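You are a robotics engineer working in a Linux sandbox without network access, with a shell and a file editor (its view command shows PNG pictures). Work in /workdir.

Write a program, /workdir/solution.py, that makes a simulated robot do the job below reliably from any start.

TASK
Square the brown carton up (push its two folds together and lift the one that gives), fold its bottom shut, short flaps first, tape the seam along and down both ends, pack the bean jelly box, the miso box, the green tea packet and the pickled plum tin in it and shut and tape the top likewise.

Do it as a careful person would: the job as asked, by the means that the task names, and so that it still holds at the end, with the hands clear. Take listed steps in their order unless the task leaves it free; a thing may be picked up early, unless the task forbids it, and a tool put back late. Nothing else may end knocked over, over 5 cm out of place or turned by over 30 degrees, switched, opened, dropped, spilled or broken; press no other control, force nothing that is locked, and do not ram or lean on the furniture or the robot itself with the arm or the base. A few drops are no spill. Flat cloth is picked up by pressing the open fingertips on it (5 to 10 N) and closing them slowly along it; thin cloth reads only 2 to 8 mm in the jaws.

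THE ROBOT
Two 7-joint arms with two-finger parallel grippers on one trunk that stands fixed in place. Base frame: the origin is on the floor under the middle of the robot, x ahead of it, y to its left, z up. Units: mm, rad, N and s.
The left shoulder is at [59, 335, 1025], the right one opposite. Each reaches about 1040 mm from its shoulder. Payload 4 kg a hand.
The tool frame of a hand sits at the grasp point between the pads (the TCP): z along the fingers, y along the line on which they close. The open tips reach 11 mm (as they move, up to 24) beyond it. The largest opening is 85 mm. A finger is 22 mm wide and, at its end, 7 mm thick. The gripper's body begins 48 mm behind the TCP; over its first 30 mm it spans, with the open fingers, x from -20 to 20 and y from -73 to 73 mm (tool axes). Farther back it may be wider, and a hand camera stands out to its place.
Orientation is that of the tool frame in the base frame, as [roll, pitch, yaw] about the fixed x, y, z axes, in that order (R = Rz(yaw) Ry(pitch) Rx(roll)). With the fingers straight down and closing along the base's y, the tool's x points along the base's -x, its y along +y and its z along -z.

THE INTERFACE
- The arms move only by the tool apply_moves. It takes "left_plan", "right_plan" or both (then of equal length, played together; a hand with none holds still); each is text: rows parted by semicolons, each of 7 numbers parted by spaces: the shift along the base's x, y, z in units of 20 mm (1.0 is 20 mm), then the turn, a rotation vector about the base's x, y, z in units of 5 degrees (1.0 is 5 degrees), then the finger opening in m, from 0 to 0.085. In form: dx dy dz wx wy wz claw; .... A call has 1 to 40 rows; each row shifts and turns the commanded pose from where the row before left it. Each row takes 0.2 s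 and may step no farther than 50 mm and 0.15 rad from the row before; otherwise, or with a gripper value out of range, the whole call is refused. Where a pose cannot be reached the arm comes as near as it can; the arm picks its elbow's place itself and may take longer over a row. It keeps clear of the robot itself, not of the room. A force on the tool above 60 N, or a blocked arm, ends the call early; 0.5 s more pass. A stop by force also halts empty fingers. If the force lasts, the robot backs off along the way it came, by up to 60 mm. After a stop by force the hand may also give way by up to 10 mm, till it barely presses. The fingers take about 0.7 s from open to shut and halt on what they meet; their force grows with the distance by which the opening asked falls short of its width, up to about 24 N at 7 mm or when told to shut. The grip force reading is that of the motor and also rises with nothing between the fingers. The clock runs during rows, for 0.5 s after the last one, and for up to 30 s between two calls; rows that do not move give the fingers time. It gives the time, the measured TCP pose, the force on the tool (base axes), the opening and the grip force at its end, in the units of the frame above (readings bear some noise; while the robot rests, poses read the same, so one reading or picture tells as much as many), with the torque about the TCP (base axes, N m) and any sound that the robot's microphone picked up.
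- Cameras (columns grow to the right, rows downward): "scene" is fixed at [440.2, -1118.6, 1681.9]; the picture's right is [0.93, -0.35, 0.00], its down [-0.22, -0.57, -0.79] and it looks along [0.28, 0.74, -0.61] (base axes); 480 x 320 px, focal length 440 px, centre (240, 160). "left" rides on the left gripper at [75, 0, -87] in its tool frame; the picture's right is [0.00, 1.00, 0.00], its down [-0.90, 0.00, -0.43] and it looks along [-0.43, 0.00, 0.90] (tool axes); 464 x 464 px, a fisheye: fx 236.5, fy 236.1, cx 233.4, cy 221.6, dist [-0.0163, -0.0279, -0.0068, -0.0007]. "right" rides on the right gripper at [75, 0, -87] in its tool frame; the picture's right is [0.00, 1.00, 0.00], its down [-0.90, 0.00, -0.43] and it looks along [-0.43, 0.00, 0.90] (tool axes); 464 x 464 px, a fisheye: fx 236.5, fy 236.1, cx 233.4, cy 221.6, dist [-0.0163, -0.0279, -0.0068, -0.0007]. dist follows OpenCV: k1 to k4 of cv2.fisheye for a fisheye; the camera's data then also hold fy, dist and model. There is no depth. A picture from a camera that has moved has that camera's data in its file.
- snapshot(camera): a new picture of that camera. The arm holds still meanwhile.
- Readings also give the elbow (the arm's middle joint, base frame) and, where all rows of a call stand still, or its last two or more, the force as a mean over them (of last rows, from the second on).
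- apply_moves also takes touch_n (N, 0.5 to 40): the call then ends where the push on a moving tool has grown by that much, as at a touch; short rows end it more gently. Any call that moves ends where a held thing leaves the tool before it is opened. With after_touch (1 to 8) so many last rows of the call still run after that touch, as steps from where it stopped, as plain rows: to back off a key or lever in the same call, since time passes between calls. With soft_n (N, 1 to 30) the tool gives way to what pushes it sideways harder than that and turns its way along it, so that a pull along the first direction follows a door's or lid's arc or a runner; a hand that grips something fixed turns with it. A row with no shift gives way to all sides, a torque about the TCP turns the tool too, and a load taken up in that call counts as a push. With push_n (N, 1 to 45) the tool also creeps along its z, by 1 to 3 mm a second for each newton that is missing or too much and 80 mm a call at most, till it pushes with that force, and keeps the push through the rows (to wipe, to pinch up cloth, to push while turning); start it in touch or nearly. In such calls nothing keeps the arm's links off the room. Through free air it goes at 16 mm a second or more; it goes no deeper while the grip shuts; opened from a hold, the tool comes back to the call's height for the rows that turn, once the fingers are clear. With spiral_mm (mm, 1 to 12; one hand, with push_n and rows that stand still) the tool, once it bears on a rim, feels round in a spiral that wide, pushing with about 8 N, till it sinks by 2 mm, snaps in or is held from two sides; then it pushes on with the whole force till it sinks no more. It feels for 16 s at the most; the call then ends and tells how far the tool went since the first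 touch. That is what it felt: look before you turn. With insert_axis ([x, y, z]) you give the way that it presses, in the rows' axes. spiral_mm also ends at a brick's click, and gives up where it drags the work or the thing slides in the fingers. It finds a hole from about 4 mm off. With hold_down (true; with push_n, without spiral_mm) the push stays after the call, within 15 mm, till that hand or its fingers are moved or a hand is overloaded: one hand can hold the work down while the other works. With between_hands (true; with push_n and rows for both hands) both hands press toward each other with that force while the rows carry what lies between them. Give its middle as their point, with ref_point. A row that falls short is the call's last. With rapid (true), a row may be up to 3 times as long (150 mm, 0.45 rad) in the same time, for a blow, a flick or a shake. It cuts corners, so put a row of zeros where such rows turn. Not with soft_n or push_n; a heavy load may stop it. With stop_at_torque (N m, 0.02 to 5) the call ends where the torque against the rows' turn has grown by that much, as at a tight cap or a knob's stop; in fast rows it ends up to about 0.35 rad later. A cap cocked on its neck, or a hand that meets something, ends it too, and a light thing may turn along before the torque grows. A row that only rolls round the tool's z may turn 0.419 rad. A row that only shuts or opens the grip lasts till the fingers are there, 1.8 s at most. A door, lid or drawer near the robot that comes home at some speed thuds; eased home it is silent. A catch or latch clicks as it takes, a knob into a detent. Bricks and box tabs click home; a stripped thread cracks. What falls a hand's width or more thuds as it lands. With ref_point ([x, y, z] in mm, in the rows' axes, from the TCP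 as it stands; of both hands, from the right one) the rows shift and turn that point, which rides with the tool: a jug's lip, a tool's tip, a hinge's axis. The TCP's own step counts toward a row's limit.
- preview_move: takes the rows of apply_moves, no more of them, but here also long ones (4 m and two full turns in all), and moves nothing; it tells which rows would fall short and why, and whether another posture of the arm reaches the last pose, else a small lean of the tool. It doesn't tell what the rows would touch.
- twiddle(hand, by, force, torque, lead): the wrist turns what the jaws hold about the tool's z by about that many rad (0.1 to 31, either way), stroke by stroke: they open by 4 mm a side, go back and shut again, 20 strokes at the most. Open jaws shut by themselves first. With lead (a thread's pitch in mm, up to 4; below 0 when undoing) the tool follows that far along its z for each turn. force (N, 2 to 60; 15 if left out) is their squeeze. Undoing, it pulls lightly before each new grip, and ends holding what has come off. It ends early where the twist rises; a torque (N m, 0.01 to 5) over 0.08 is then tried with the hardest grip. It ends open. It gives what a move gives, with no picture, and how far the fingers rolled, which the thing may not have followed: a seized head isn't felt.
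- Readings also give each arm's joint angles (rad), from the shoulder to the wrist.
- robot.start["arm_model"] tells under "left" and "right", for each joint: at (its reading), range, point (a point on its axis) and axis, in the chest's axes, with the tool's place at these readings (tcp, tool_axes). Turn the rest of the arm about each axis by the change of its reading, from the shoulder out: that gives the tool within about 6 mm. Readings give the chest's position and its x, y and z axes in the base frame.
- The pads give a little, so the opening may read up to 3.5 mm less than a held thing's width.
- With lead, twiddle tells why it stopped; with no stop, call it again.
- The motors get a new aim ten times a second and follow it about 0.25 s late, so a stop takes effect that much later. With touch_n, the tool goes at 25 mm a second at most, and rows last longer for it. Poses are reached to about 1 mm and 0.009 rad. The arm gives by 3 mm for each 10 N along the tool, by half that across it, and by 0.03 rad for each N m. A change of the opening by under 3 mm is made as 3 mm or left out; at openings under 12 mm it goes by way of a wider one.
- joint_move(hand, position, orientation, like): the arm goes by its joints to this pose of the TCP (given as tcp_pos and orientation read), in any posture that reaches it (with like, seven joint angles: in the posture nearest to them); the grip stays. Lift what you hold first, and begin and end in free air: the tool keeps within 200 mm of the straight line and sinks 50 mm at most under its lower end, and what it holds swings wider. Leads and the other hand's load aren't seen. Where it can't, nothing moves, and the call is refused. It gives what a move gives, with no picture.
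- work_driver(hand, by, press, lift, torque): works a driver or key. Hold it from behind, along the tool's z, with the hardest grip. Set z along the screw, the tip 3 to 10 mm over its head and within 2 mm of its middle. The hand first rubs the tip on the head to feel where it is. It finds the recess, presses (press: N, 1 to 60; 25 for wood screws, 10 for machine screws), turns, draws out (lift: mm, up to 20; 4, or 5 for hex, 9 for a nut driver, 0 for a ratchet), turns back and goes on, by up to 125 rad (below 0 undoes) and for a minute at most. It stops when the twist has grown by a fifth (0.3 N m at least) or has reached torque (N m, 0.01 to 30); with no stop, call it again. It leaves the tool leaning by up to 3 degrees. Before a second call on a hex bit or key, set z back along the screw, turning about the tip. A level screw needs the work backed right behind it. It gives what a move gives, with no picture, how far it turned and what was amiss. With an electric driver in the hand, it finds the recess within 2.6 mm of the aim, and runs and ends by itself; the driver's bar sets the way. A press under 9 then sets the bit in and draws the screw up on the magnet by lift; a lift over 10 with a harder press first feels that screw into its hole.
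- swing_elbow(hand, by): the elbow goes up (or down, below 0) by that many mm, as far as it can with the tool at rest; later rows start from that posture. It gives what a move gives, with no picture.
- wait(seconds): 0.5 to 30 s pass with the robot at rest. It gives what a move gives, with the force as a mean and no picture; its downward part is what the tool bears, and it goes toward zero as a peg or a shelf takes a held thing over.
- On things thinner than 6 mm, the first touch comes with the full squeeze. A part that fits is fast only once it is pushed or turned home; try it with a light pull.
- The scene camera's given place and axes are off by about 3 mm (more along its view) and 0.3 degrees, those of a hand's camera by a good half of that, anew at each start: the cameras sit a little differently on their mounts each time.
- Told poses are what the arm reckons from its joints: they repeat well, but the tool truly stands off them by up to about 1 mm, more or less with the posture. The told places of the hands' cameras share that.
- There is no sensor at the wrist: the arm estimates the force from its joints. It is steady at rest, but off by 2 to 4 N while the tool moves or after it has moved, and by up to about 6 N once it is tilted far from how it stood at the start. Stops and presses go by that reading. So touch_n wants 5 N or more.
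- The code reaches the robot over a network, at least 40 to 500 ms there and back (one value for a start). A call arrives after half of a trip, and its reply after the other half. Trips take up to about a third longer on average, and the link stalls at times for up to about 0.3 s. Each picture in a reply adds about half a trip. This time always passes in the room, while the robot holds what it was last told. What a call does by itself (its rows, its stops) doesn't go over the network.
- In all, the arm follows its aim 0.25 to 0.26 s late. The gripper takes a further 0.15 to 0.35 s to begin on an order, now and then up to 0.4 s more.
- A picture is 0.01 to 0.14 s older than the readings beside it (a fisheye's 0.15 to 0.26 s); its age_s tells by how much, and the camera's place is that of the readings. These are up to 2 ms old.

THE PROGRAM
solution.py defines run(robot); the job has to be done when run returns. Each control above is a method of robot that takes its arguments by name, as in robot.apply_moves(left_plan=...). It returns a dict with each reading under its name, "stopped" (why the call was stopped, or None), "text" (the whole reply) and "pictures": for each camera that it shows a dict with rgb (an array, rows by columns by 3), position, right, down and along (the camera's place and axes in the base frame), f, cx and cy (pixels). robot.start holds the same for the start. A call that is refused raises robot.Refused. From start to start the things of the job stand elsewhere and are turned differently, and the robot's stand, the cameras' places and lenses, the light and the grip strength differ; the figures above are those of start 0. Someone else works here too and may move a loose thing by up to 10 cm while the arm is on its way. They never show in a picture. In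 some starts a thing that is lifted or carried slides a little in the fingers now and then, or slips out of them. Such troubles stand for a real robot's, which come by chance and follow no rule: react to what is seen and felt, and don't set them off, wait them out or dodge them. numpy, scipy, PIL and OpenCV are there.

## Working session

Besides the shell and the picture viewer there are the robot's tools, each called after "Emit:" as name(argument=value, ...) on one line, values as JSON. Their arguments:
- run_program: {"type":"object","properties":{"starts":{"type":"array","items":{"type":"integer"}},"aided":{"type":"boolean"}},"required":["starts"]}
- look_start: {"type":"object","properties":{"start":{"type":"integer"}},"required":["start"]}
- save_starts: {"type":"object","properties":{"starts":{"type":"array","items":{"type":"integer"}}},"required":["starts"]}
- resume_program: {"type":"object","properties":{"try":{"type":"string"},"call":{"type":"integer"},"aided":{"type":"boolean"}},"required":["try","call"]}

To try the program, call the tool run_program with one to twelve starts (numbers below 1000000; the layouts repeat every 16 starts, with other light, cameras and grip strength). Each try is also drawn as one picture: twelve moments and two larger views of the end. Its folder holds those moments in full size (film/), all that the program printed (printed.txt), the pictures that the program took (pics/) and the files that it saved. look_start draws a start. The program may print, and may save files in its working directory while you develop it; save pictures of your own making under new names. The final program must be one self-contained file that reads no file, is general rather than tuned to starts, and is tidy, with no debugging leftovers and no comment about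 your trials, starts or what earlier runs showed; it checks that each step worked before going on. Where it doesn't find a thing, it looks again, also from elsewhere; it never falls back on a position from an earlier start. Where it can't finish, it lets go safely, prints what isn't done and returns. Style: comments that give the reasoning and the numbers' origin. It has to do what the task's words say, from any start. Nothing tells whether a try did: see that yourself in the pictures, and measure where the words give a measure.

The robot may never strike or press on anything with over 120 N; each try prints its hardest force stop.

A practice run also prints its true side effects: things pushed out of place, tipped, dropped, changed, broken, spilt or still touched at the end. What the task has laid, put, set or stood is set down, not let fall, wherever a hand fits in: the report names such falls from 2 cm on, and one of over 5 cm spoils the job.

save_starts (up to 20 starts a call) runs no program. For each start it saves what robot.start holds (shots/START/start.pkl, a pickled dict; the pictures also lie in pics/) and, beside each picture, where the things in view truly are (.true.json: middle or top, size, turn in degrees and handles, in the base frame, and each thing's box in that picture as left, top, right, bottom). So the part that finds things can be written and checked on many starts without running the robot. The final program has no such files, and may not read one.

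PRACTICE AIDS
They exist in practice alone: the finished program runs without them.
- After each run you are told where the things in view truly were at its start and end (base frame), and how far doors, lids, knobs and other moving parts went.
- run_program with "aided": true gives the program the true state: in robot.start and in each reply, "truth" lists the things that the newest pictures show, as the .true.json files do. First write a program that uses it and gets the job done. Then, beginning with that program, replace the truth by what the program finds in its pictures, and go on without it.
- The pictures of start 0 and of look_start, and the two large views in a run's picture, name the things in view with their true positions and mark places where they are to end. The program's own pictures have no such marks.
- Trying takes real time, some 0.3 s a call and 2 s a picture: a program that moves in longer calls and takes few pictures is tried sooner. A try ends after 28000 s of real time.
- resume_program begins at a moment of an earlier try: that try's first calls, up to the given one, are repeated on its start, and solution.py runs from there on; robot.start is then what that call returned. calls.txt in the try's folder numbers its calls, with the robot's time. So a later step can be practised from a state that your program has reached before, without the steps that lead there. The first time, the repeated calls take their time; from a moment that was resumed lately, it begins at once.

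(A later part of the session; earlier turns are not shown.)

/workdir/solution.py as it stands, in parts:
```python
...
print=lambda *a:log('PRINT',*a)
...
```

Emit:
resume_program(try="081_start1010", call=162, aided=true)

```text
start 1010: the program ran to its end; ended at 669 s after 48 calls; force stops 0; side effects: carton back bottom is still touched; carton front bottom is still touched; tape gun is still touched; picture: runs/083_start1010/film.png
truly, at the start (base frame, mm): bean jelly box middle [627.0, 266.0, 758.0], turned 3.0 degrees; brown carton inside top [614.0, -125.0, 818.0], turned -104.0 degrees; miso box middle [591.0, 186.0, 764.0], turned 3.0 degrees; green tea packet middle [595.0, 104.0, 762.0], turned 3.0 degrees; pickled plum tin middle [689.0, 147.0, 765.0], turned 3.0 degrees; brown carton back bottom flap middle [535.0, -260.0, 751.0], turned to 0.0 degrees (shut 90.0, open 0.0); brown carton right bottom flap middle [531.0, -295.0, 744.0], turned to -0.0 degrees (shut 90.0, open 0.0); brown carton back wall middle [622.0, -281.0, 751.0], turned to 178.0 degrees (shut 90.0, open 0.0); brown carton front bottom flap middle [571.0, -114.0, 742.0], turned to 0.0 degrees (shut 90.0, open 0.0); green tray middle [631.0, 184.0, 747.0], turned 3.0 degrees; brown carton left bottom flap middle [583.0, -81.0, 748.0], turned to 0.0 degrees (shut 90.0, open 0.0); brown carton right wall middle [613.0, -315.0, 744.0], turned to 2.0 degrees (shut 90.0, open 0.0); brown carton left wall middle [666.0, -101.0, 748.0], turned to 2.0 degrees (shut 90.0, open 0.0); brown carton back top flap middle [708.0, -302.0, 751.0], turned to 0.0 degrees (shut 90.0, open 0.0); brown carton right top flap middle [696.0, -335.0, 744.0], turned to -0.0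 degrees (shut 90.0, open 0.0); brown carton front top flap middle [744.0, -157.0, 742.0], turned to 0.0 degrees (shut 90.0, open 0.0)
truly, at the end (base frame, mm): brown carton middle [537.0, -174.0, 866.0], turned -41.0 degrees; bean jelly box middle [627.0, 266.0, 758.0], turned 3.0 degrees; brown carton inside top [588.0, -116.0, 911.0], turned -41.0 degrees; miso box middle [591.0, 186.0, 764.0], turned 3.0 degrees; pickled plum tin middle [689.0, 147.0, 765.0], turned 3.0 degrees; brown carton left bottom flap middle [533.0, -67.0, 913.0], turned to 90.0 degrees (shut 90.0, open 0.0); brown carton back bottom flap middle [613.0, -87.0, 917.0], turned to 90.3 degrees (shut 90.0, open 0.0); brown carton front bottom flap middle [563.0, -145.0, 917.0], turned to 90.3 degrees (shut 90.0, open 0.0); red tape gun middle [752.0, -251.0, 1060.0], turned 159.0 degrees; brown carton left wall middle [504.0, -42.0, 866.0], turned to 90.3 degrees (shut 90.0, open 0.0); brown carton back wall middle [638.0, -58.0, 866.0], turned to 89.7 degrees (shut 90.0, open 0.0); brown carton right bottom flap middle [643.0, -165.0, 913.0], turned to 90.0 degrees (shut 90.0, open 0.0); brown carton left top flap middle [504.0, -42.0, 781.0], turned to -0.0 degrees (shut 90.0, open 0.0); brown carton right wall middle [672.0, -190.0, 866.0], turned to 90.3 degrees (shut 90.0, open 0.0); brown carton front top flap middle [538.0, -173.0, 778.0], turned to 2.2 degrees (shut 90.0, open 0.0); brown carton right top flap middle [671.0, -190.0, 781.0], turned to 1.2 degrees (shut 90.0, open 0.0)
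truly, parts that move: brown carton back bottom flap turns from 90 (shut) to 0 (open) degrees: 0 at the start, -1 to 90.3 on the way, 90.3 at the end; brown carton right bottom flap turns from 90 (shut) to 0 (open) degrees: -0 at the start, -0.6 to 113.6 on the way, 90 at the end; brown carton back wall turns from 90 (shut) to 0 (open) degrees: 178 at the start, 45 to 178 on the way, 89.7 at the end; brown carton front bottom flap turns from 90 (shut) to 0 (open) degrees: 0 at the start, -0.6 to 90.3 on the way, 90.3 at the end; brown carton left bottom flap turns from 90 (shut) to 0 (open) degrees: 0 at the start, -0.2 to 115.2 on the way, 90 at the end; brown carton right wall turns from 90 (shut) to 0 (open) degrees: 2 at the start, 2 to 135 on the way, 90.3 at the end; brown carton left wall turns from 90 (shut) to 0 (open) degrees: 2 at the start, 2 to 135 on the way, 90.3 at the end; brown carton back top flap turns from 90 (shut) to 0 (open) degrees: 0 at the start, -1.2 to 2.2 on the way, -0.4 at the end
```

```bash
cd /workdir && tail -30 runs/083_start1010/log.txt; python3 dev/build.py --final && python3 -c "import ast;ast.parse(open('solution.py').read());print('ok')" && wc -l solution.py && diff <(cat runs/081_start1008/solution.py) solution.py | head -400
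```

```text
      why: -2.72 r reach leave30 ; -1.16 r ease slide22[ 0.2  1.5  2.8 -0.2  1.1 -1.9  2.9] ; -1.13 r leave26 [-42 -15 -93] s14
 plan draw the tape gun nearer =1.00 1.00 1s ['r az-127 ln27']
  142   575           R e[ 2 -4  2] F[-1  2  2] g56  thud
      unconvincing tape gun call 144 0.12/-7/0.2 (no truth)
 plan look =1.00 1.00 0s ['r az-155 ln19']
      unconvincing tape gun call 146 0.00/0/0.0 (no truth)
 plan look =1.00 1.00 0s ['r az-153 ln19']
      unconvincing tape gun call 148 0.03/-5/0.0 (no truth)
 plan look =1.00 1.00 0s ['r az179 ln16']
      unconvincing tape gun call 152 0.72/7/0.1 (no truth)
 plan look =1.00 1.00 0s ['r az-147 ln19']
      unconvincing tape gun call 154 0.16/-4/0.9 (no truth)
 PLAN FAIL look ['reach', '-16.26', 'reach']
      why: right reach 0
      why: -1.41 r reach look0 ; -0.66 r ease look0[-0.3  1.3  1.1 -0.1 -1.9  1.9  0.5]
      why: right reach 0
      unconvincing tape gun call 155 0.16/-22/1.6 (no truth)
FAILED 7 tape the bottom call 155 Trouble('I could not find the tape gun') 
PRINT As I went to tape the bottom: I could not find the tape gun.
 plan look =1.00 1.00 0s ['r az-139 ln15']
== 7 tape the bottom  call 157  t=604 AGAIN
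 plan take the tape gun =1.00 1.00 1s ['r az-150 ln30']
  162   627 hover     R e[0 0 0] F[0 0 2] g50  
  164   632 on        R e[0 1 0] F[0 0 0] g50  
  166   638 up        R e[0 0 0] F[-1  1 -4] g22  
   grip call 167 place [-50.  -18.   -1.2] slant 44 stayed False centre err [-1.  1.  3.]
 plan tape the seam =1.00 0.92>1.00 5s ['r az-165 ln57', 'l az99 ln61']
   no route [-1.01, 0.99, -1.25, 1.55, 0.87, 0.8, 0.18] [-0.65, 0.96, -1.45, 1.09, -2.51, -1.05, 0.46]
   grip call 176 place [-53.3 -18.    3.6] slant 45 stayed True centre err [ 2. -0. -1.]
AT START POSE
ok
2574 solution.py
519d518
<             block((5000, 400, 3000), at(0, 190, 0), yaw),           # the wall, taken 10 mm nearer
520a520
>             block((5000, 400, 3000), at(0, 190, 0), yaw),           # the wall, taken 10 mm nearer
557a558
>         self.laden = {}     # for a hand that carries a load between this plan and another posture, that posture
654c655
<         bonus = elbow / 2000 - cost[which] - 0.05 * travel
---
>         bonus = elbow / 2000 - cost[which] - (0.15 if hand in self.laden else 0.05) * travel
666c667
<             lists.append(self.shortlist(bot.arms[hand], hand, bot.joints(hand), still))
---
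>             lists.append(self.shortlist(bot.arms[hand], hand, self.laden.get(hand, bot.joints(hand)), still))
717a719,724
> def handy_for(plan, posture, fill, *arguments):
>     """A plan for the right hand whose posture is near to this one, so that a load isn't swung about between the two."""
>     plan.laden["right"] = posture
>     fill(plan, *arguments)
> 
> 
726c733,736
<     """Postures from start to goal between which the joints can turn evenly, clear of everything."""
---
>     """Postures from start to goal between which the joints can turn evenly, clear of everything.
> 
>     A load is kept low and over the table, where a fall does the least harm; less strictly with each seed.
>     """
732,733c742,745
<         return np.column_stack([free[:, :len(LINKS)].min(1), free[:, len(LINKS):].min(1), own,
<                                 arm.elbow_rise(points) - 10, 15 * arm.spare(points, place)])
---
>         load = centres[:, -max(len(arm.load), 1):].mean(1)
>         safe = np.minimum(TABLE + 430 + 130 * seed - load[:, 2], 100 * max(seed - 3, 0) - distance(level(load, TABLE - 100), solids[:1]))
>         return np.column_stack([free[:, :len(LINKS)].min(1), free[:, len(LINKS):].min(1), own, arm.elbow_rise(points) - 10,
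>                                 15 * arm.spare(points, place), safe + 1000 * (not len(arm.load))])
1602a1615,1635
> def plan_gun_draw(plan, gun, shoulder, solids):
>     """A gun that has fallen too far off for a grip is drawn nearer by its roll.
> 
>     A hand that leans well back presses on the roll, either side of the boss in its middle, and shuts.
>     """
>     top = level(gun.centre + gun.axes @ ROLL, corners(gun.solids())[..., 2].max() - 4)
>     home, length = bearing(shoulder - top), plan.some(70, 220)
>     pose = touch(top, aim(home + plan.some(-40, 40), plan.some(25, 68), plan.any(0, 180)), 56, -Z)
>     way = heading(home + plan.some(-70, 70)) * col(length)
>     free = distance(gun.centre + way[:, None] + GUN_BALLS[:, :3] @ gun.axes.T, solids[2:]) - GUN_BALLS[:, 3]
>     # It should end clear of other things, well on the table, and 660 mm from the shoulder, where grips from all sides are in reach.
>     plan.cost = {"right": np.maximum(30 - free.min(1), 0) / 30 + distance(level(top + way, TABLE - 100), solids[:1]) / 50
>                  + np.abs(norm(level(top + way - shoulder)) - 660) / 600}
>     plan.add("start", solids, right=pose.back(40) + Z * 75)
>     plan.add("hover", solids, right=pose + Z * 35)
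>     plan.add("on", solids, right=pose.pressing(-Z * 9))
>     plan.add("slide", solids, right=(pose + way).pressing(-Z * 9))
>     plan.add("leave", solids, right=pose + way + Z * 30)
>     plan.add("leave", solids, right=(pose + way).back(40) + Z * 90)
> 
> 
1622,1623c1655,1656
<     first, middle, last = plan.some(-25, 8), plan.some(0, 40), plan.some(54, 59)
<     plan.cost = {"right": np.abs(first + 8) / 200}
---
>     first, middle, last, low = plan.some(-25, 8), plan.some(0, 40), plan.some(54, 59), plan.some(0, 1)
>     plan.cost = {"right": np.abs(first + 8) / 200 + low / 10}
1657c1690
<     add("leave", -far * end + Z * 20, -90, 32, off=55)
---
>     add("leave", -far * end + Z * col(20 - 45 * low), -90, 32 + 10 * low, off=55)
1968,1969c2001,2004
<         wrist = (centre + Z * (raised + HIGH / 2 + CARD))[:, None] + TAPING_WRIST @ flip(turn(Z, seam))
<         stretch = norm(wrist - arms["right"].shoulder)
---
>         # Folding may turn a carton that stands on its flaps by 4 degrees to the left.
>         wrist, drifted = ((centre + Z * (raised + HIGH / 2 + CARD))[:, None] + TAPING_WRIST @ flip(turn(Z, seam + drift))
>                           for drift in (0, 4 * bool(raised)))
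>         stretch, cramp = norm(wrist - arms["right"].shoulder), norm(np.hstack([wrist, drifted]) - arms["right"].shoulder)
1975c2010
<                            (REACH[1] - stretch.max(1)) / 22, (stretch.min(1) - REACH[0]) / 42,
---
>                            (REACH[1] - stretch.max(1)) / 22, (cramp.min(1) - REACH[0]) / 42,
2256a2292,2297
>         def drawings():
>             # The instruction card can't be nearer than the gun that lies before it, and it leans away.
>             gun, solids = self.things[GUN], self.around(without=[GUN])
>             solids[1, :3] += self.room.deep * max(self.room.depth(gun.centre) - 370, 0)
>             return [(plan_gun_draw, gun, bot.arms["right"].shoulder, solids)]
> 
2258c2299
<         for _ in range(5):
---
>         for _ in range(7):
2261,2264c2302,2311
<             plan = self.prepare("fetch the tape gun", lambda: [
<                 (plan_gun_fetch, self.things[GUN], self.gun_taken, self.around(without=[GUN]))], GUN, "right")
<             gap = bot.told["right"].gap
<             self.take(plan, "on", GUN, "right", 22 if gap < 60 else 55)
---
>             try:
>                 plan = self.prepare("fetch the tape gun", lambda: [
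>                     (plan_gun_fetch, self.things[GUN], self.gun_taken, self.around(without=[GUN]))], GUN, "right")
>                 gap = bot.told["right"].gap
>                 self.take(plan, "on", GUN, "right", 22 if gap < 60 else 55)
>             except NoWay:
>                 plan = self.prepare("draw the tape gun nearer", drawings, GUN, "right")
>                 gap = bot.told["right"].gap
>                 bot.play(plan, "on", step=4)
>                 bot.grip(right=0)
2270a2318,2329
>     def taping_posture(self):
>         """About how the right arm will stand as it begins to tape, if that is what comes next."""
>         if not self.busy:
>             return self.bot.joints("right")
>         self.hold_gun(gun_grip(52))
>         plan = Plan(plan_tape, (self.carton, self.grip, self.holding, self.around(without=[GUN])), self.bot.random, 500).choose(self.bot)
>         self.hold_gun(None)
>         return plan.joints["right"][0] if plan.joints else self.bot.joints("right")
> 
>     def gun_ways(self, posture, *arguments):
>         return [(handy_for, posture, plan_gun, *arguments), (plan_gun, *arguments)]
> 
2288c2347,2348
<         plan = self.prepare("take the tape gun", lambda: [(plan_gun, self.things[GUN], grip, self.around())], GUN, "right")
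---
>         posture = self.taping_posture()
>         plan = self.prepare("take the tape gun", lambda: self.gun_ways(posture, self.things[GUN], grip, self.around()), GUN, "right")
2352c2412
<             plan = best_plan(bot, "tape the seam", [(plan_tape, self.carton, self.grip, self.holding, solids)])
---
>             plan = best_plan(bot, "tape the seam", [(plan_tape, self.carton, self.grip, self.holding, solids)] * 2)
2378c2438
<                 plan = best_plan(bot, "put the tape gun back", [(plan_gun, self.gun_taken, grip, solids, 0)])
---
>                 plan = best_plan(bot, "put the tape gun back", self.gun_ways(bot.joints("right"), self.gun_taken, grip, solids, 0))
```

Emit:
run_program(starts=[1104,1105,1106,1107,1108,1109,1110,1111,1112,1113,1114,1115], aided=false)

```text
start 1104: the program ran to its end; ended at 1227 s after 434 calls; force stops 0; side effects: none; picture: runs/084_start1104/film.png
truly, at the start (base frame, mm): bean jelly box middle [735.0, 153.0, 758.0], turned -95.0 degrees; brown carton inside top [680.0, -75.0, 818.0], turned -108.0 degrees; miso box middle [661.0, 199.0, 764.0], turned -95.0 degrees; green tea packet middle [580.0, 206.0, 762.0], turned -95.0 degrees; pickled plum tin middle [609.0, 107.0, 765.0], turned -95.0 degrees; green tray middle [654.0, 160.0, 747.0], turned -95.0 degrees; brown carton back bottom flap middle [592.0, -204.0, 751.0], turned to 0.0 degrees (shut 90.0, open 0.0); brown carton back wall middle [677.0, -231.0, 751.0], turned to 178.0 degrees (shut 90.0, open 0.0); brown carton right wall middle [666.0, -265.0, 744.0], turned to 2.0 degrees (shut 90.0, open 0.0); brown carton front bottom flap middle [638.0, -61.0, 742.0], turned to 0.0 degrees (shut 90.0, open 0.0); brown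 carton left bottom flap middle [652.0, -29.0, 748.0], turned to 0.0 degrees (shut 90.0, open 0.0); brown carton back top flap middle [761.0, -258.0, 751.0], turned to 0.0 degrees (shut 90.0, open 0.0); brown carton left wall middle [733.0, -55.0, 748.0], turned to 2.0 degrees (shut 90.0, open 0.0); tea towel middle [896.0, 233.0, 757.0], its own corners [[934.0, 361.0, 741.0], [906.0, 267.0, 741.0], [786.0, 140.0, 741.0], [999.0, 177.0, 741.0]], 30% lying open
truly, at the end (base frame, mm): brown carton middle [564.0, -172.0, 792.0], turned 137.0 degrees; red tape gun middle [710.0, -492.0, 769.0], turned 14.0 degrees; brown carton right top flap middle [562.0, -65.0, 839.0], turned to 89.9 degrees (shut 90.0, open 0.0); brown carton right wall middle [534.0, -39.0, 792.0], turned to 89.4 degrees (shut 90.0, open 0.0); yellow t-shirt middle [885.0, -708.0, 772.0], its own corners (two of the hem, then the upper outer ends) [[879.0, -629.0, 741.0], [888.0, -702.0, 741.0], [786.0, -757.0, 741.0], [961.0, -654.0, 741.0]], the middle of its top edge [861.0, -792.0, 745.0], 20% lying open; brown carton back top flap middle [642.0, -86.0, 843.0], turned to 90.3 degrees (shut 90.0, open 0.0); brown carton front top flap middle [590.0, -144.0, 843.0], turned to 90.2 degrees (shut 90.0, open 0.0); brown carton left wall middle [698.0, -191.0, 792.0], turned to 89.4 degrees (shut 90.0, open 0.0); brown carton back wall middle [668.0, -58.0, 792.0], turned to 90.6 degrees (shut 90.0, open 0.0); brown carton left top flap middle [670.0, -165.0, 839.0], turned to 89.9 degrees (shut 90.0, open 0.0); green tray middle [654.0, 160.0, 747.0], turned -95.0 degrees
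truly, parts that move: brown carton back bottom flap turns from 90 (shut) to 0 (open) degrees: 0 at the start, 0 to 90.6 on the way, 90 at the end; brown carton back wall turns from 90 (shut) to 0 (open) degrees: 178 at the start, 45 to 178 on the way, 90.6 at the end; brown carton right wall turns from 90 (shut) to 0 (open) degrees: 2 at the start, 2 to 135 on the way, 89.4 at the end; brown carton front bottom flap turns from 90 (shut) to 0 (open) degrees: 0 at the start, 0 to 90.3 on the way, 90 at the end; brown carton left bottom flap turns from 90 (shut) to 0 (open) degrees: 0 at the start, 0 to 115.8 on the way, 89.7 at the end; brown carton back top flap turns from 90 (shut) to 0 (open) degrees: 0 at the start, -0.9 to 90.3 on the way, 90.3 at the end; brown carton left wall turns from 90 (shut) to 0 (open) degrees: 2 at the start, 2 to 135 on the way, 89.4 at the end; brown carton left top flap turns from 90 (shut) to 0 (open) degrees: 0 at the start, -0.4 to 102.3 on the way, 89.9 at the end
The carton is packed, and taped shut at both ends.

start 1105: the program ran to its end; ended at 1073 s after 439 calls; force stops 0; side effects: none; picture: runs/084_start1105/film.png
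truly, at the start (base frame, mm): bean jelly box middle [635.0, 127.0, 758.0], turned 168.0 degrees; brown carton inside top [623.0, -94.0, 818.0], turned -104.0 degrees; miso box middle [691.0, 195.0, 764.0], turned 168.0 degrees; green tea packet middle [708.0, 275.0, 762.0], turned 168.0 degrees; pickled plum tin middle [606.0, 258.0, 765.0], turned 168.0 degrees; brown carton back bottom flap middle [545.0, -230.0, 751.0], turned to 0.0 degrees (shut 90.0, open 0.0); brown carton right bottom flap middle [541.0, -265.0, 744.0], turned to -0.0 degrees (shut 90.0, open 0.0); brown carton back wall middle [631.0, -250.0, 751.0], turned to 178.0 degrees (shut 90.0, open 0.0); brown carton front bottom flap middle [580.0, -84.0, 742.0], turned to 0.0 degrees (shut 90.0, open 0.0); brown carton right wall middle [623.0, -285.0, 744.0], turned to 2.0 degrees (shut 90.0, open 0.0); brown carton left bottom flap middle [592.0, -51.0, 748.0], turned to 0.0 degrees (shut 90.0, open 0.0); green tray middle [653.0, 207.0, 747.0], turned 168.0 degrees; brown carton left wall middle [675.0, -71.0, 748.0], turned to 2.0 degrees (shut 90.0, open 0.0); brown carton back top flap middle [718.0, -271.0, 751.0], turned to 0.0 degrees (shut 90.0, open 0.0); brown carton right top flap middle [706.0, -304.0, 744.0], turned to -0.0 degrees (shut 90.0, open 0.0); brown carton front top flap middle [753.0, -125.0, 742.0], turned to 0.0 degrees (shut 90.0, open 0.0)
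truly, at the end (base frame, mm): brown carton middle [569.0, -154.0, 792.0], turned 143.0 degrees; red tape gun middle [693.0, -475.0, 769.0], turned 11.0 degrees; brown carton right top flap middle [558.0, -49.0, 839.0], turned to 90.0 degrees (shut 90.0, open 0.0); brown carton right wall middle [528.0, -25.0, 792.0], turned to 90.6 degrees (shut 90.0, open 0.0); green tray middle [653.0, 207.0, 747.0], turned 168.0 degrees; brown carton back top flap middle [641.0, -63.0, 843.0], turned to 90.3 degrees (shut 90.0, open 0.0); yellow t-shirt middle [886.0, -708.0, 772.0], its own corners (two of the hem, then the upper outer ends) [[879.0, -629.0, 741.0], [888.0, -701.0, 741.0], [786.0, -757.0, 741.0], [961.0, -653.0, 741.0]], the middle of its top edge [861.0, -792.0, 745.0], 20% lying open; brown carton back wall middle [664.0, -33.0, 792.0], turned to 89.4 degrees (shut 90.0, open 0.0); brown carton front top flap middle [592.0, -123.0, 843.0], turned to 90.3 degrees (shut 90.0, open 0.0); brown carton left wall middle [705.0, -161.0, 792.0], turned to 90.6 degrees (shut 90.0, open 0.0); brown carton left top flap middle [675.0, -138.0, 839.0], turned to 90.0 degrees (shut 90.0, open 0.0)
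truly, parts that move: brown carton back bottom flap turns from 90 (shut) to 0 (open) degrees: 0 at the start, -0.2 to 90.7 on the way, 90 at the end; brown carton right bottom flap turns from 90 (shut) to 0 (open) degrees: -0 at the start, -0.6 to 115.9 on the way, 89.7 at the end; brown carton back wall turns from 90 (shut) to 0 (open) degrees: 178 at the start, 45 to 178 on the way, 89.4 at the end; brown carton front bottom flap turns from 90 (shut) to 0 (open) degrees: 0 at the start, 0 to 90.3 on the way, 90 at the end; brown carton right wall turns from 90 (shut) to 0 (open) degrees: 2 at the start, 2 to 135 on the way, 90.6 at the end; brown carton left bottom flap turns from 90 (shut) to 0 (open) degrees: 0 at the start, 0 to 118.7 on the way, 89.7 at the end; brown carton left wall turns from 90 (shut) to 0 (open) degrees: 2 at the start, 2 to 135 on the way, 90.6 at the end; brown carton back top flap turns from 90 (shut) to 0 (open) degrees: 0 at the start, -1.2 to 90.3 on the way, 90.3 at the end
The carton is packed, and taped shut at both ends.

start 1106: the program ran to its end; ended at 1136 s after 451 calls; force stops 0; side effects: none; picture: runs/084_start1106/film.png
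truly, at the start (base frame, mm): brown carton middle [657.0, -136.0, 742.0], turned -104.0 degrees; bean jelly box middle [627.0, 266.0, 758.0], turned 3.0 degrees; brown carton inside top [614.0, -125.0, 818.0], turned -104.0 degrees; miso box middle [591.0, 186.0, 764.0], turned 3.0 degrees; green tea packet middle [595.0, 104.0, 762.0], turned 3.0 degrees; pickled plum tin middle [689.0, 147.0, 765.0], turned 3.0 degrees; green tray middle [631.0, 184.0, 747.0], turned 3.0 degrees; brown carton back bottom flap middle [535.0, -260.0, 751.0], turned to 0.0 degrees (shut 90.0, open 0.0); brown carton front bottom flap middle [571.0, -114.0, 742.0], turned to 0.0 degrees (shut 90.0, open 0.0); brown carton left bottom flap middle [583.0, -81.0, 748.0], turned to 0.0 degrees (shut 90.0, open 0.0); brown carton back wall middle [622.0, -281.0, 751.0], turned to 178.0 degrees (shut 90.0, open 0.0); tea towel middle [896.0, 233.0, 757.0], its own corners [[934.0, 361.0, 741.0], [906.0, 267.0, 741.0], [786.0, 140.0, 741.0], [999.0, 177.0, 741.0]], 30% lying open; brown carton left wall middle [666.0, -101.0, 748.0], turned to 2.0 degrees (shut 90.0, open 0.0)
truly, at the end (base frame, mm): brown carton middle [569.0, -183.0, 792.0], turned 138.0 degrees; red tape gun middle [691.0, -488.0, 769.0], turned 1.0 degrees; brown carton right top flap middle [565.0, -76.0, 839.0], turned to 89.9 degrees (shut 90.0, open 0.0); brown carton back top flap middle [645.0, -96.0, 843.0], turned to 90.2 degrees (shut 90.0, open 0.0); brown carton right wall middle [537.0, -51.0, 792.0], turned to 89.4 degrees (shut 90.0, open 0.0); brown carton front top flap middle [594.0, -155.0, 843.0], turned to 90.2 degrees (shut 90.0, open 0.0); brown carton back wall middle [671.0, -68.0,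 792.0], turned to 90.6 degrees (shut 90.0, open 0.0); brown carton left wall middle [703.0, -200.0, 792.0], turned to 89.4 degrees (shut 90.0, open 0.0); brown carton left top flap middle [674.0, -175.0, 839.0], turned to 89.9 degrees (shut 90.0, open 0.0); yellow t-shirt middle [885.0, -708.0, 772.0], its own corners (two of the hem, then the upper outer ends) [[879.0, -629.0, 741.0], [888.0, -702.0, 741.0], [786.0, -757.0, 741.0], [961.0, -654.0, 741.0]], the middle of its top edge [861.0, -792.0, 745.0], 20% lying open; green tray middle [631.0, 184.0, 747.0], turned 3.0 degrees
truly, parts that move: brown carton back bottom flap turns from 90 (shut) to 0 (open) degrees: 0 at the start, 0 to 90.5 on the way, 90 at the end; brown carton front bottom flap turns from 90 (shut) to 0 (open) degrees: 0 at the start, -0.1 to 90.3 on the way, 90 at the end; brown carton left bottom flap turns from 90 (shut) to 0 (open) degrees: 0 at the start, -0.1 to 117 on the way, 89.7 at the end; brown carton back wall turns from 90 (shut) to 0 (open) degrees: 178 at the start, 45 to 178 on the way, 90.6 at the end; brown carton left wall turns from 90 (shut) to 0 (open) degrees: 2 at the start, 2 to 135 on the way, 89.4 at the end; brown carton left top flap turns from 90 (shut) to 0 (open) degrees: 0 at the start, -1.5 to 98.1 on the way, 89.9 at the end; brown carton back top flap turns from 90 (shut) to 0 (open) degrees: 0 at the start, 0 to 90.3 on the way, 90.2 at the end; brown carton right wall turns from 90 (shut) to 0 (open) degrees: 2 at the start, 2 to 92 on the way, 89.4 at the end
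The carton is packed, and taped shut at both ends.

start 1107: the program ran to its end; ended at 1082 s after 444 calls; force stops 0; side effects: none; picture: runs/084_start1107/film.png
truly, at the start (base frame, mm): brown carton middle [414.0, -622.0, 742.0], turned -150.0 degrees; bean jelly box middle [642.0, -309.0, 758.0], turned -26.0 degrees; brown carton inside top [391.0, -584.0, 818.0], turned -150.0 degrees; miso box middle [572.0, -361.0, 764.0], turned -26.0 degrees; green tea packet middle [535.0, -435.0, 762.0], turned -26.0 degrees; pickled plum tin middle [638.0, -443.0, 765.0], turned -26.0 degrees; brown carton left wall middle [444.0, -604.0, 748.0], turned to 2.0 degrees (shut 90.0, open 0.0); brown carton left bottom flap middle [401.0, -531.0, 748.0], turned to 0.0 degrees (shut 90.0, open 0.0); brown carton left top flap middle [487.0, -678.0, 748.0], turned to 0.0 degrees (shut 90.0, open 0.0); brown carton front bottom flap middle [369.0, -545.0, 742.0], turned to 0.0 degrees (shut 90.0, open 0.0); brown carton front top flap middle [459.0, -699.0, 742.0], turned to 0.0 degrees (shut 90.0, open 0.0); green tray middle [606.0, -383.0, 747.0], turned -26.0 degrees; brown carton back wall middle [284.0, -698.0, 751.0], turned to 178.0 degrees (shut 90.0, open 0.0); tea towel middle [798.0, -539.0, 757.0], its own corners [[915.0, -476.0, 741.0], [830.0, -522.0, 741.0], [655.0, -527.0, 741.0], [831.0, -652.0, 741.0]], 30% lying open; brown carton back bottom flap middle [240.0, -621.0, 751.0], turned to 0.0 degrees (shut 90.0, open 0.0); brown carton back top flap middle [329.0, -775.0, 751.0], turned to 0.0 degrees (shut 90.0, open 0.0)
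truly, at the end (base frame, mm): brown carton middle [392.0, -488.0, 792.0], turned -16.0 degrees; red tape gun middle [129.0, -918.0, 769.0], turned -54.0 degrees; brown carton front top flap middle [381.0, -525.0, 843.0], turned to 90.3 degrees (shut 90.0, open 0.0); brown carton left top flap middle [301.0, -541.0, 839.0], turned to 90.0 degrees (shut 90.0, open 0.0); brown carton left wall middle [264.0, -530.0, 792.0], turned to 89.4 degrees (shut 90.0, open 0.0); yellow t-shirt middle [126.0, -1198.0, 772.0], its own corners (two of the hem, then the upper outer ends) [[177.0, -1137.0, 741.0], [132.0, -1195.0, 741.0], [21.0, -1162.0, 741.0], [218.0, -1212.0, 741.0]], the middle of its top edge [49.0, -1240.0, 745.0], 20% lying open; brown carton back top flap middle [361.0, -599.0, 843.0], turned to 90.2 degrees (shut 90.0, open 0.0); brown carton back wall middle [350.0, -636.0, 792.0], turned to 90.6 degrees (shut 90.0, open 0.0); green tray middle [606.0, -383.0, 747.0], turned -26.0 degrees
truly, parts that move: brown carton left wall turns from 90 (shut) to 0 (open) degrees: 2 at the start, 2 to 135.1 on the way, 89.4 at the end; brown carton left bottom flap turns from 90 (shut) to 0 (open) degrees: 0 at the start, -0.4 to 115.6 on the way, 89.7 at the end; brown carton left top flap turns from 90 (shut) to 0 (open) degrees: 0 at the start, 0 to 103.4 on the way, 90 at the end; brown carton front bottom flap turns from 90 (shut) to 0 (open) degrees: 0 at the start, 0 to 90.5 on the way, 90 at the end; brown carton front top flap turns from 90 (shut) to 0 (open) degrees: 0 at the start, -1.7 to 90.6 on the way, 90.3 at the end; brown carton back wall turns from 90 (shut) to 0 (open) degrees: 178 at the start, 45 to 178 on the way, 90.6 at the end; brown carton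 back bottom flap turns from 90 (shut) to 0 (open) degrees: 0 at the start, 0 to 90.4 on the way, 90 at the end; brown carton back top flap turns from 90 (shut) to 0 (open) degrees: 0 at the start, 0 to 90.4 on the way, 90.2 at the end
The carton is packed, and taped shut at both ends.

start 1108: the program ran to its end; ended at 1186 s after 435 calls; force stops 0; side effects: none; picture: runs/084_start1108/film.png
truly, at the start (base frame, mm): brown carton middle [657.0, -30.0, 742.0], turned -94.0 degrees; bean jelly box middle [741.0, 259.0, 758.0], turned -91.0 degrees; brown carton inside top [613.0, -27.0, 818.0], turned -94.0 degrees; miso box middle [664.0, 301.0, 764.0], turned -91.0 degrees; green tea packet middle [582.0, 302.0, 762.0], turned -91.0 degrees; pickled plum tin middle [618.0, 205.0, 765.0], turned -91.0 degrees; brown carton back bottom flap middle [558.0, -173.0, 751.0], turned to 0.0 degrees (shut 90.0, open 0.0); brown carton right bottom flap middle [559.0, -209.0, 744.0], turned to -0.0 degrees (shut 90.0, open 0.0); brown carton front bottom flap middle [569.0, -24.0, 742.0], turned to 0.0 degrees (shut 90.0, open 0.0); brown carton back wall middle [647.0, -180.0, 751.0], turned to 178.0 degrees (shut 90.0, open 0.0); brown carton left bottom flap middle [575.0, 11.0, 748.0], turned to 0.0 degrees (shut 90.0, open 0.0); brown carton right wall middle [644.0, -215.0, 744.0], turned to 2.0 degrees (shut 90.0, open 0.0); green tray middle [659.0, 261.0, 747.0], turned -91.0 degrees; brown carton left wall middle [660.0, 5.0, 748.0], turned to 2.0 degrees (shut 90.0, open 0.0); brown carton back top flap middle [735.0, -186.0, 751.0], turned to 0.0 degrees (shut 90.0, open 0.0); brown carton front top flap middle [746.0,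 -36.0, 742.0], turned to 0.0 degrees (shut 90.0, open 0.0)
truly, at the end (base frame, mm): brown carton middle [575.0, -89.0, 792.0], turned 150.0 degrees; red tape gun middle [705.0, -436.0, 769.0], turned -7.0 degrees; brown carton right top flap middle [549.0, 17.0, 839.0], turned to 90.0 degrees (shut 90.0, open 0.0); brown carton back top flap middle [629.0, 13.0, 843.0], turned to 90.3 degrees (shut 90.0, open 0.0); brown carton right wall middle [515.0, 35.0, 792.0], turned to 88.1 degrees (shut 90.0, open 0.0); brown carton back wall middle [648.0, 46.0, 792.0], turned to 91.9 degrees (shut 90.0, open 0.0); brown carton front top flap middle [594.0, -56.0, 843.0], turned to 90.2 degrees (shut 90.0, open 0.0); yellow t-shirt middle [885.0, -608.0, 772.0], its own corners (two of the hem, then the upper outer ends) [[879.0, -529.0, 741.0], [888.0, -602.0, 741.0], [786.0, -657.0, 741.0], [961.0, -554.0, 741.0]], the middle of its top edge [861.0, -692.0, 745.0], 20% lying open; green tray middle [659.0, 261.0, 747.0], turned -91.0 degrees; brown carton left top flap middle [675.0, -60.0, 839.0], turned to 90.0 degrees (shut 90.0, open 0.0); brown carton front bottom flap middle [594.0, -56.0, 742.0], turned to 90.0 degrees (shut 90.0, open 0.0); brown carton left wall middle [708.0, -78.0, 792.0], turned to 88.1 degrees (shut 90.0, open 0.0)
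truly, parts that move: brown carton back bottom flap turns from 90 (shut) to 0 (open) degrees: 0 at the start, 0 to 90.4 on the way, 90 at the end; brown carton right bottom flap turns from 90 (shut) to 0 (open) degrees: -0 at the start, -0.2 to 115.3 on the way, 89.7 at the end; brown carton front bottom flap turns from 90 (shut) to 0 (open) degrees: 0 at the start, -0.2 to 90.3 on the way, 90 at the end; brown carton back wall turns from 90 (shut) to 0 (open) degrees: 178 at the start, 45 to 178 on the way, 91.9 at the end; brown carton left bottom flap turns from 90 (shut) to 0 (open) degrees: 0 at the start, 0 to 114.5 on the way, 89.7 at the end; brown carton right wall turns from 90 (shut) to 0 (open) degrees: 2 at the start, 2 to 135 on the way, 88.1 at the end; brown carton left wall turns from 90 (shut) to 0 (open) degrees: 2 at the start, 2 to 135 on the way, 88.1 at the end; brown carton back top flap turns from 90 (shut) to 0 (open) degrees: 0 at the start, -0.5 to 90.3 on the way, 90.3 at the end
The carton is packed, and taped shut at both ends.

start 1109: the program ran to its end; ended at 1161 s after 458 calls; force stops 0; side effects: none; picture: runs/084_start1109/film.png
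truly, at the start (base frame, mm): bean jelly box middle [723.0, 153.0, 758.0], turned -90.0 degrees; brown carton inside top [642.0, -86.0, 818.0], turned -82.0 degrees; miso box middle [646.0, 194.0, 764.0], turned -90.0 degrees; green tea packet middle [564.0, 195.0, 762.0], turned -90.0 degrees; pickled plum tin middle [601.0, 98.0, 765.0], turned -90.0 degrees; brown carton back bottom flap middle [619.0, -241.0, 751.0], turned to 0.0 degrees (shut 90.0, open 0.0); green tray middle [641.0, 154.0, 747.0], turned -90.0 degrees; brown carton front bottom flap middle [598.0, -92.0, 742.0], turned to 0.0 degrees (shut 90.0, open 0.0); brown carton back wall middle [707.0, -229.0, 751.0], turned to 178.0 degrees (shut 90.0, open 0.0); brown carton left bottom flap middle [597.0, -57.0, 748.0], turned to 0.0 degrees (shut 90.0, open 0.0); brown carton left wall middle [681.0, -46.0, 748.0], turned to 2.0 degrees (shut 90.0, open 0.0); brown carton back top flap middle [795.0, -217.0, 751.0], turned to 0.0 degrees (shut 90.0, open 0.0); red tape gun middle [723.0, -473.0, 769.0], turned -13.0 degrees; brown carton front top flap middle [774.0, -68.0, 742.0], turned to 0.0 degrees (shut 90.0, open 0.0); brown carton left top flap middle [766.0, -34.0, 748.0], turned to 0.0 degrees (shut 90.0, open 0.0)
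truly, at the end (base frame, mm): brown carton middle [557.0, -188.0, 792.0], turned 134.0 degrees; red tape gun middle [720.0, -475.0, 769.0], turned -13.0 degrees; brown carton left wall middle [690.0, -214.0, 792.0], turned to 88.8 degrees (shut 90.0, open 0.0); brown carton left top flap middle [662.0, -187.0, 839.0], turned to 90.0 degrees (shut 90.0, open 0.0); brown carton right top flap middle [561.0, -80.0, 839.0], turned to 90.0 degrees (shut 90.0, open 0.0); brown carton back top flap middle [638.0, -106.0, 843.0], turned to 90.3 degrees (shut 90.0, open 0.0); brown carton front top flap middle [585.0, -161.0, 843.0], turned to 90.2 degrees (shut 90.0, open 0.0); brown carton right wall middle [534.0, -53.0, 792.0], turned to 88.8 degrees (shut 90.0, open 0.0); yellow t-shirt middle [886.0, -708.0, 772.0], its own corners (two of the hem, then the upper outer ends) [[879.0, -629.0, 741.0], [888.0, -701.0, 741.0], [786.0, -757.0, 741.0], [961.0, -653.0, 741.0]], the middle of its top edge [861.0, -792.0, 745.0], 20% lying open; brown carton back wall middle [666.0, -79.0, 792.0], turned to 91.2 degrees (shut 90.0, open 0.0); green tray middle [641.0, 154.0, 747.0], turned -90.0 degrees
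truly, parts that move: brown carton back bottom flap turns from 90 (shut) to 0 (open) degrees: 0 at the start, 0 to 90.5 on the way, 90 at the end; brown carton front bottom flap turns from 90 (shut) to 0 (open) degrees: 0 at the start, 0 to 90.3 on the way, 90 at the end; brown carton back wall turns from 90 (shut) to 0 (open) degrees: 178 at the start, 45 to 178 on the way, 91.2 at the end; brown carton left bottom flap turns from 90 (shut) to 0 (open) degrees: 0 at the start, -0.1 to 116.1 on the way, 89.7 at the end; brown carton left wall turns from 90 (shut) to 0 (open) degrees: 2 at the start, 2 to 135 on the way, 88.8 at the end; brown carton back top flap turns from 90 (shut) to 0 (open) degrees: 0 at the start, -2.1 to 90.5 on the way, 90.3 at the end; brown carton front top flap turns from 90 (shut) to 0 (open) degrees: 0 at the start, -0.6 to 90.3 on the way, 90.2 at the end; brown carton left top flap turns from 90 (shut) to 0 (open) degrees: 0 at the start, -0.8 to 98.7 on the way, 90 at the end
The carton is packed, and taped shut at both ends.

start 1110: the program ran to its end; ended at 1143 s after 433 calls; force stops 0; side effects: none; picture: runs/084_start1110/film.png
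truly, at the start (base frame, mm): bean jelly box middle [728.0, 142.0, 758.0], turned -92.0 degrees; brown carton inside top [625.0, -87.0, 818.0], turned -100.0 degrees; miso box middle [651.0, 185.0, 764.0], turned -92.0 degrees; green tea packet middle [569.0, 187.0, 762.0], turned -92.0 degrees; pickled plum tin middle [604.0, 90.0, 765.0], turned -92.0 degrees; brown carton back bottom flap middle [555.0, -227.0, 751.0], turned to 0.0 degrees (shut 90.0, open 0.0); brown carton front bottom flap middle [582.0, -79.0, 742.0], turned to 0.0 degrees (shut 90.0, open 0.0); green tray middle [646.0, 145.0, 747.0], turned -92.0 degrees; brown carton left bottom flap middle [592.0, -45.0, 748.0], turned to 0.0 degrees (shut 90.0, open 0.0); brown carton back wall middle [642.0, -242.0, 751.0], turned to 178.0 degrees (shut 90.0, open 0.0); brown carton left wall middle [675.0, -60.0, 748.0], turned to 2.0 degrees (shut 90.0, open 0.0)
truly, at the end (base frame, mm): brown carton middle [558.0, -201.0, 792.0], turned 137.0 degrees; red tape gun middle [690.0, -453.0, 769.0], turned -4.0 degrees; brown carton left wall middle [692.0, -221.0, 792.0], turned to 89.4 degrees (shut 90.0, open 0.0); brown carton left top flap middle [664.0, -195.0, 839.0], turned to 90.0 degrees (shut 90.0, open 0.0); brown carton right top flap middle [556.0, -94.0, 839.0], turned to 90.0 degrees (shut 90.0, open 0.0); brown carton front top flap middle [584.0, -173.0, 843.0], turned to 90.3 degrees (shut 90.0, open 0.0); brown carton right wall middle [528.0, -68.0, 792.0], turned to 89.4 degrees (shut 90.0, open 0.0); brown carton back top flap middle [636.0, -116.0, 843.0], turned to 90.3 degrees (shut 90.0, open 0.0); green tray middle [646.0, 145.0, 747.0], turned -92.0 degrees; brown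 carton back wall middle [662.0, -88.0, 792.0], turned to 90.6 degrees (shut 90.0, open 0.0); yellow t-shirt middle [886.0, -708.0, 772.0], its own corners (two of the hem, then the upper outer ends) [[879.0, -629.0, 741.0], [888.0, -701.0, 741.0], [786.0, -757.0, 741.0], [961.0, -653.0, 741.0]], the middle of its top edge [861.0, -792.0, 745.0], 20% lying open
truly, parts that move: brown carton back bottom flap turns from 90 (shut) to 0 (open) degrees: 0 at the start, 0 to 90.4 on the way, 90 at the end; brown carton front bottom flap turns from 90 (shut) to 0 (open) degrees: 0 at the start, 0 to 90.3 on the way, 90 at the end; brown carton left bottom flap turns from 90 (shut) to 0 (open) degrees: 0 at the start, 0 to 116.2 on the way, 89.7 at the end; brown carton back wall turns from 90 (shut) to 0 (open) degrees: 178 at the start, 45 to 178 on the way, 90.6 at the end; brown carton left wall turns from 90 (shut) to 0 (open) degrees: 2 at the start, 2 to 135 on the way, 89.4 at the end; brown carton left top flap turns from 90 (shut) to 0 (open) degrees: 0 at the start, -1 to 104.7 on the way, 90 at the end; brown carton back top flap turns from 90 (shut) to 0 (open) degrees: 0 at the start, -1 to 90.6 on the way, 90.3 at the end; brown carton right wall turns from 90 (shut) to 0 (open) degrees: 2 at the start, 2 to 135 on the way, 89.4 at the end
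The carton is packed, and taped shut at both ends.

start 1111: the program ran to its end; ended at 1143 s after 429 calls; force stops 0; side effects: none; picture: runs/084_start1111/film.png
truly, at the start (base frame, mm): bean jelly box middle [564.0, 171.0, 758.0], turned 100.0 degrees; brown carton inside top [635.0, -105.0, 818.0], turned -90.0 degrees; miso box middle [648.0, 145.0, 764.0], turned 100.0 degrees; green tea packet middle [729.0, 158.0, 762.0], turned 100.0 degrees; pickled plum tin middle [675.0, 247.0, 765.0], turned 100.0 degrees; brown carton front bottom flap middle [591.0, -105.0, 742.0], turned to 0.0 degrees (shut 90.0, open 0.0); brown carton left bottom flap middle [595.0, -70.0, 748.0], turned to 0.0 degrees (shut 90.0, open 0.0); brown carton back bottom flap middle [591.0, -255.0, 751.0], turned to 0.0 degrees (shut 90.0, open 0.0); brown carton right bottom flap middle [595.0, -290.0, 744.0], turned to -0.0 degrees (shut 90.0, open 0.0); brown carton left wall middle [680.0, -70.0, 748.0], turned to 2.0 degrees (shut 90.0, open 0.0); green tray middle [645.0, 185.0, 747.0], turned 100.0 degrees; brown carton back wall middle [680.0, -255.0, 751.0], turned to 178.0 degrees (shut 90.0, open 0.0); brown carton right wall middle [680.0, -291.0, 744.0], turned to 2.0 degrees (shut 90.0, open 0.0)
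truly, at the end (base frame, mm): brown carton middle [561.0, -178.0, 792.0], turned 137.0 degrees; red tape gun middle [712.0, -492.0, 769.0], turned 0.0 degrees; brown carton right top flap middle [558.0, -71.0, 839.0], turned to 90.0 degrees (shut 90.0, open 0.0); brown carton right wall middle [530.0, -45.0, 792.0], turned to 89.3 degrees (shut 90.0, open 0.0); yellow t-shirt middle [885.0, -708.0, 772.0], its own corners (two of the hem, then the upper outer ends) [[879.0, -629.0, 741.0], [888.0, -702.0, 741.0], [786.0, -757.0, 741.0], [961.0, -654.0, 741.0]], the middle of its top edge [861.0, -792.0, 745.0], 20% lying open; brown carton left wall middle [694.0, -198.0, 792.0], turned to 89.3 degrees (shut 90.0, open 0.0); brown carton back top flap middle [638.0, -93.0, 843.0], turned to 90.3 degrees (shut 90.0, open 0.0); green tray middle [645.0, 185.0, 747.0], turned 100.0 degrees; brown carton left top flap middle [666.0, -172.0, 839.0], turned to 90.0 degrees (shut 90.0, open 0.0); brown carton back wall middle [664.0, -65.0, 792.0], turned to 90.7 degrees (shut 90.0, open 0.0); brown carton front top flap middle [587.0, -150.0, 843.0], turned to 90.2 degrees (shut 90.0, open 0.0)
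truly, parts that move: brown carton front bottom flap turns from 90 (shut) to 0 (open) degrees: 0 at the start, 0 to 90.3 on the way, 90 at the end; brown carton left bottom flap turns from 90 (shut) to 0 (open) degrees: 0 at the start, 0 to 116.9 on the way, 89.7 at the end; brown carton back bottom flap turns from 90 (shut) to 0 (open) degrees: 0 at the start, 0 to 90.6 on the way, 90 at the end; brown carton right bottom flap turns from 90 (shut) to 0 (open) degrees: -0 at the start, -0 to 115.2 on the way, 89.7 at the end; brown carton left wall turns from 90 (shut) to 0 (open) degrees: 2 at the start, 2 to 135 on the way, 89.3 at the end; brown carton back wall turns from 90 (shut) to 0 (open) degrees: 178 at the start, 45 to 178 on the way, 90.7 at the end; brown carton right wall turns from 90 (shut) to 0 (open) degrees: 2 at the start, 2 to 135 on the way, 89.3 at the end; brown carton left top flap turns from 90 (shut) to 0 (open) degrees: 0 at the start, -0.7 to 97.5 on the way, 90 at the end
The carton is packed, and taped shut at both ends.

start 1112: the program ran to its end; ended at 1154 s after 467 calls; force stops 0; side effects: none; picture: runs/084_start1112/film.png
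truly, at the start (base frame, mm): brown carton middle [414.0, -580.0, 742.0], turned -159.0 degrees; bean jelly box middle [666.0, -284.0, 758.0], turned -57.0 degrees; brown carton inside top [398.0, -538.0, 818.0], turned -159.0 degrees; miso box middle [579.0, -293.0, 764.0], turned -57.0 degrees; green tea packet middle [510.0, -338.0, 762.0], turned -57.0 degrees; pickled plum tin middle [594.0, -398.0, 765.0], turned -57.0 degrees; brown carton left bottom flap middle [416.0, -488.0, 748.0], turned to 0.0 degrees (shut 90.0, open 0.0); brown carton front bottom flap middle [382.0, -497.0, 742.0], turned to 0.0 degrees (shut 90.0, open 0.0); brown carton left wall middle [447.0, -567.0, 748.0], turned to 2.0 degrees (shut 90.0, open 0.0); green tray middle [598.0, -329.0, 747.0], turned -57.0 degrees; brown carton left top flap middle [478.0, -646.0, 748.0], turned to 0.0 degrees (shut 90.0, open 0.0); brown carton back bottom flap middle [242.0, -552.0, 751.0], turned to 0.0 degrees (shut 90.0, open 0.0); brown carton front top flap middle [447.0, -663.0, 742.0], turned to 0.0 degrees (shut 90.0, open 0.0); brown carton back wall middle [275.0, -635.0, 751.0], turned to 178.0 degrees (shut 90.0, open 0.0); brown carton right bottom flap middle [211.0, -569.0, 744.0], turned to -0.0 degrees (shut 90.0, open 0.0); brown carton right wall middle [242.0, -648.0, 744.0], turned to 2.0 degrees (shut 90.0, open 0.0)
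truly, at the end (base frame, mm): brown carton middle [377.0, -439.0, 792.0], turned -11.0 degrees; red tape gun middle [157.0, -833.0, 769.0], turned -49.0 degrees; brown carton front top flap middle [370.0, -477.0, 843.0], turned to 90.3 degrees (shut 90.0, open 0.0); brown carton left top flap middle [288.0, -502.0, 839.0], turned to 90.0 degrees (shut 90.0, open 0.0); brown carton left wall middle [250.0, -494.0, 792.0], turned to 91.7 degrees (shut 90.0, open 0.0); brown carton back top flap middle [351.0, -552.0, 843.0], turned to 90.2 degrees (shut 90.0, open 0.0); brown carton right wall middle [470.0, -535.0, 792.0], turned to 91.7 degrees (shut 90.0, open 0.0); brown carton back wall middle [344.0, -589.0, 792.0], turned to 88.3 degrees (shut 90.0, open 0.0); green tray middle [598.0, -329.0, 747.0], turned -57.0 degrees; yellow t-shirt middle [90.0, -1162.0, 772.0], its own corners (two of the hem, then the upper outer ends) [[142.0, -1102.0, 741.0], [97.0, -1159.0, 741.0], [-14.0, -1126.0, 741.0], [182.0, -1177.0, 741.0]], the middle of its top edge [14.0, -1204.0, 745.0], 20% lying open
truly, parts that move: brown carton left bottom flap turns from 90 (shut) to 0 (open) degrees: 0 at the start, -1.1 to 117.2 on the way, 89.7 at the end; brown carton front bottom flap turns from 90 (shut) to 0 (open) degrees: 0 at the start, 0 to 90.6 on the way, 90 at the end; brown carton left wall turns from 90 (shut) to 0 (open) degrees: 2 at the start, 2 to 135.1 on the way, 91.7 at the end; brown carton left top flap turns from 90 (shut) to 0 (open) degrees: 0 at the start, 0 to 101.8 on the way, 90 at the end; brown carton back bottom flap turns from 90 (shut) to 0 (open) degrees: 0 at the start, -1.8 to 90.4 on the way, 90 at the end; brown carton front top flap turns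 from 90 (shut) to 0 (open) degrees: 0 at the start, -2.9 to 90.5 on the way, 90.3 at the end; brown carton back wall turns from 90 (shut) to 0 (open) degrees: 178 at the start, 45 to 178 on the way, 88.3 at the end; brown carton right bottom flap turns from 90 (shut) to 0 (open) degrees: -0 at the start, -0 to 115.5 on the way, 89.7 at the end
The carton is packed, and taped shut at both ends.

start 1113: the program ran to its end; ended at 1216 s after 433 calls; force stops 0; side effects: none; picture: runs/084_start1113/film.png
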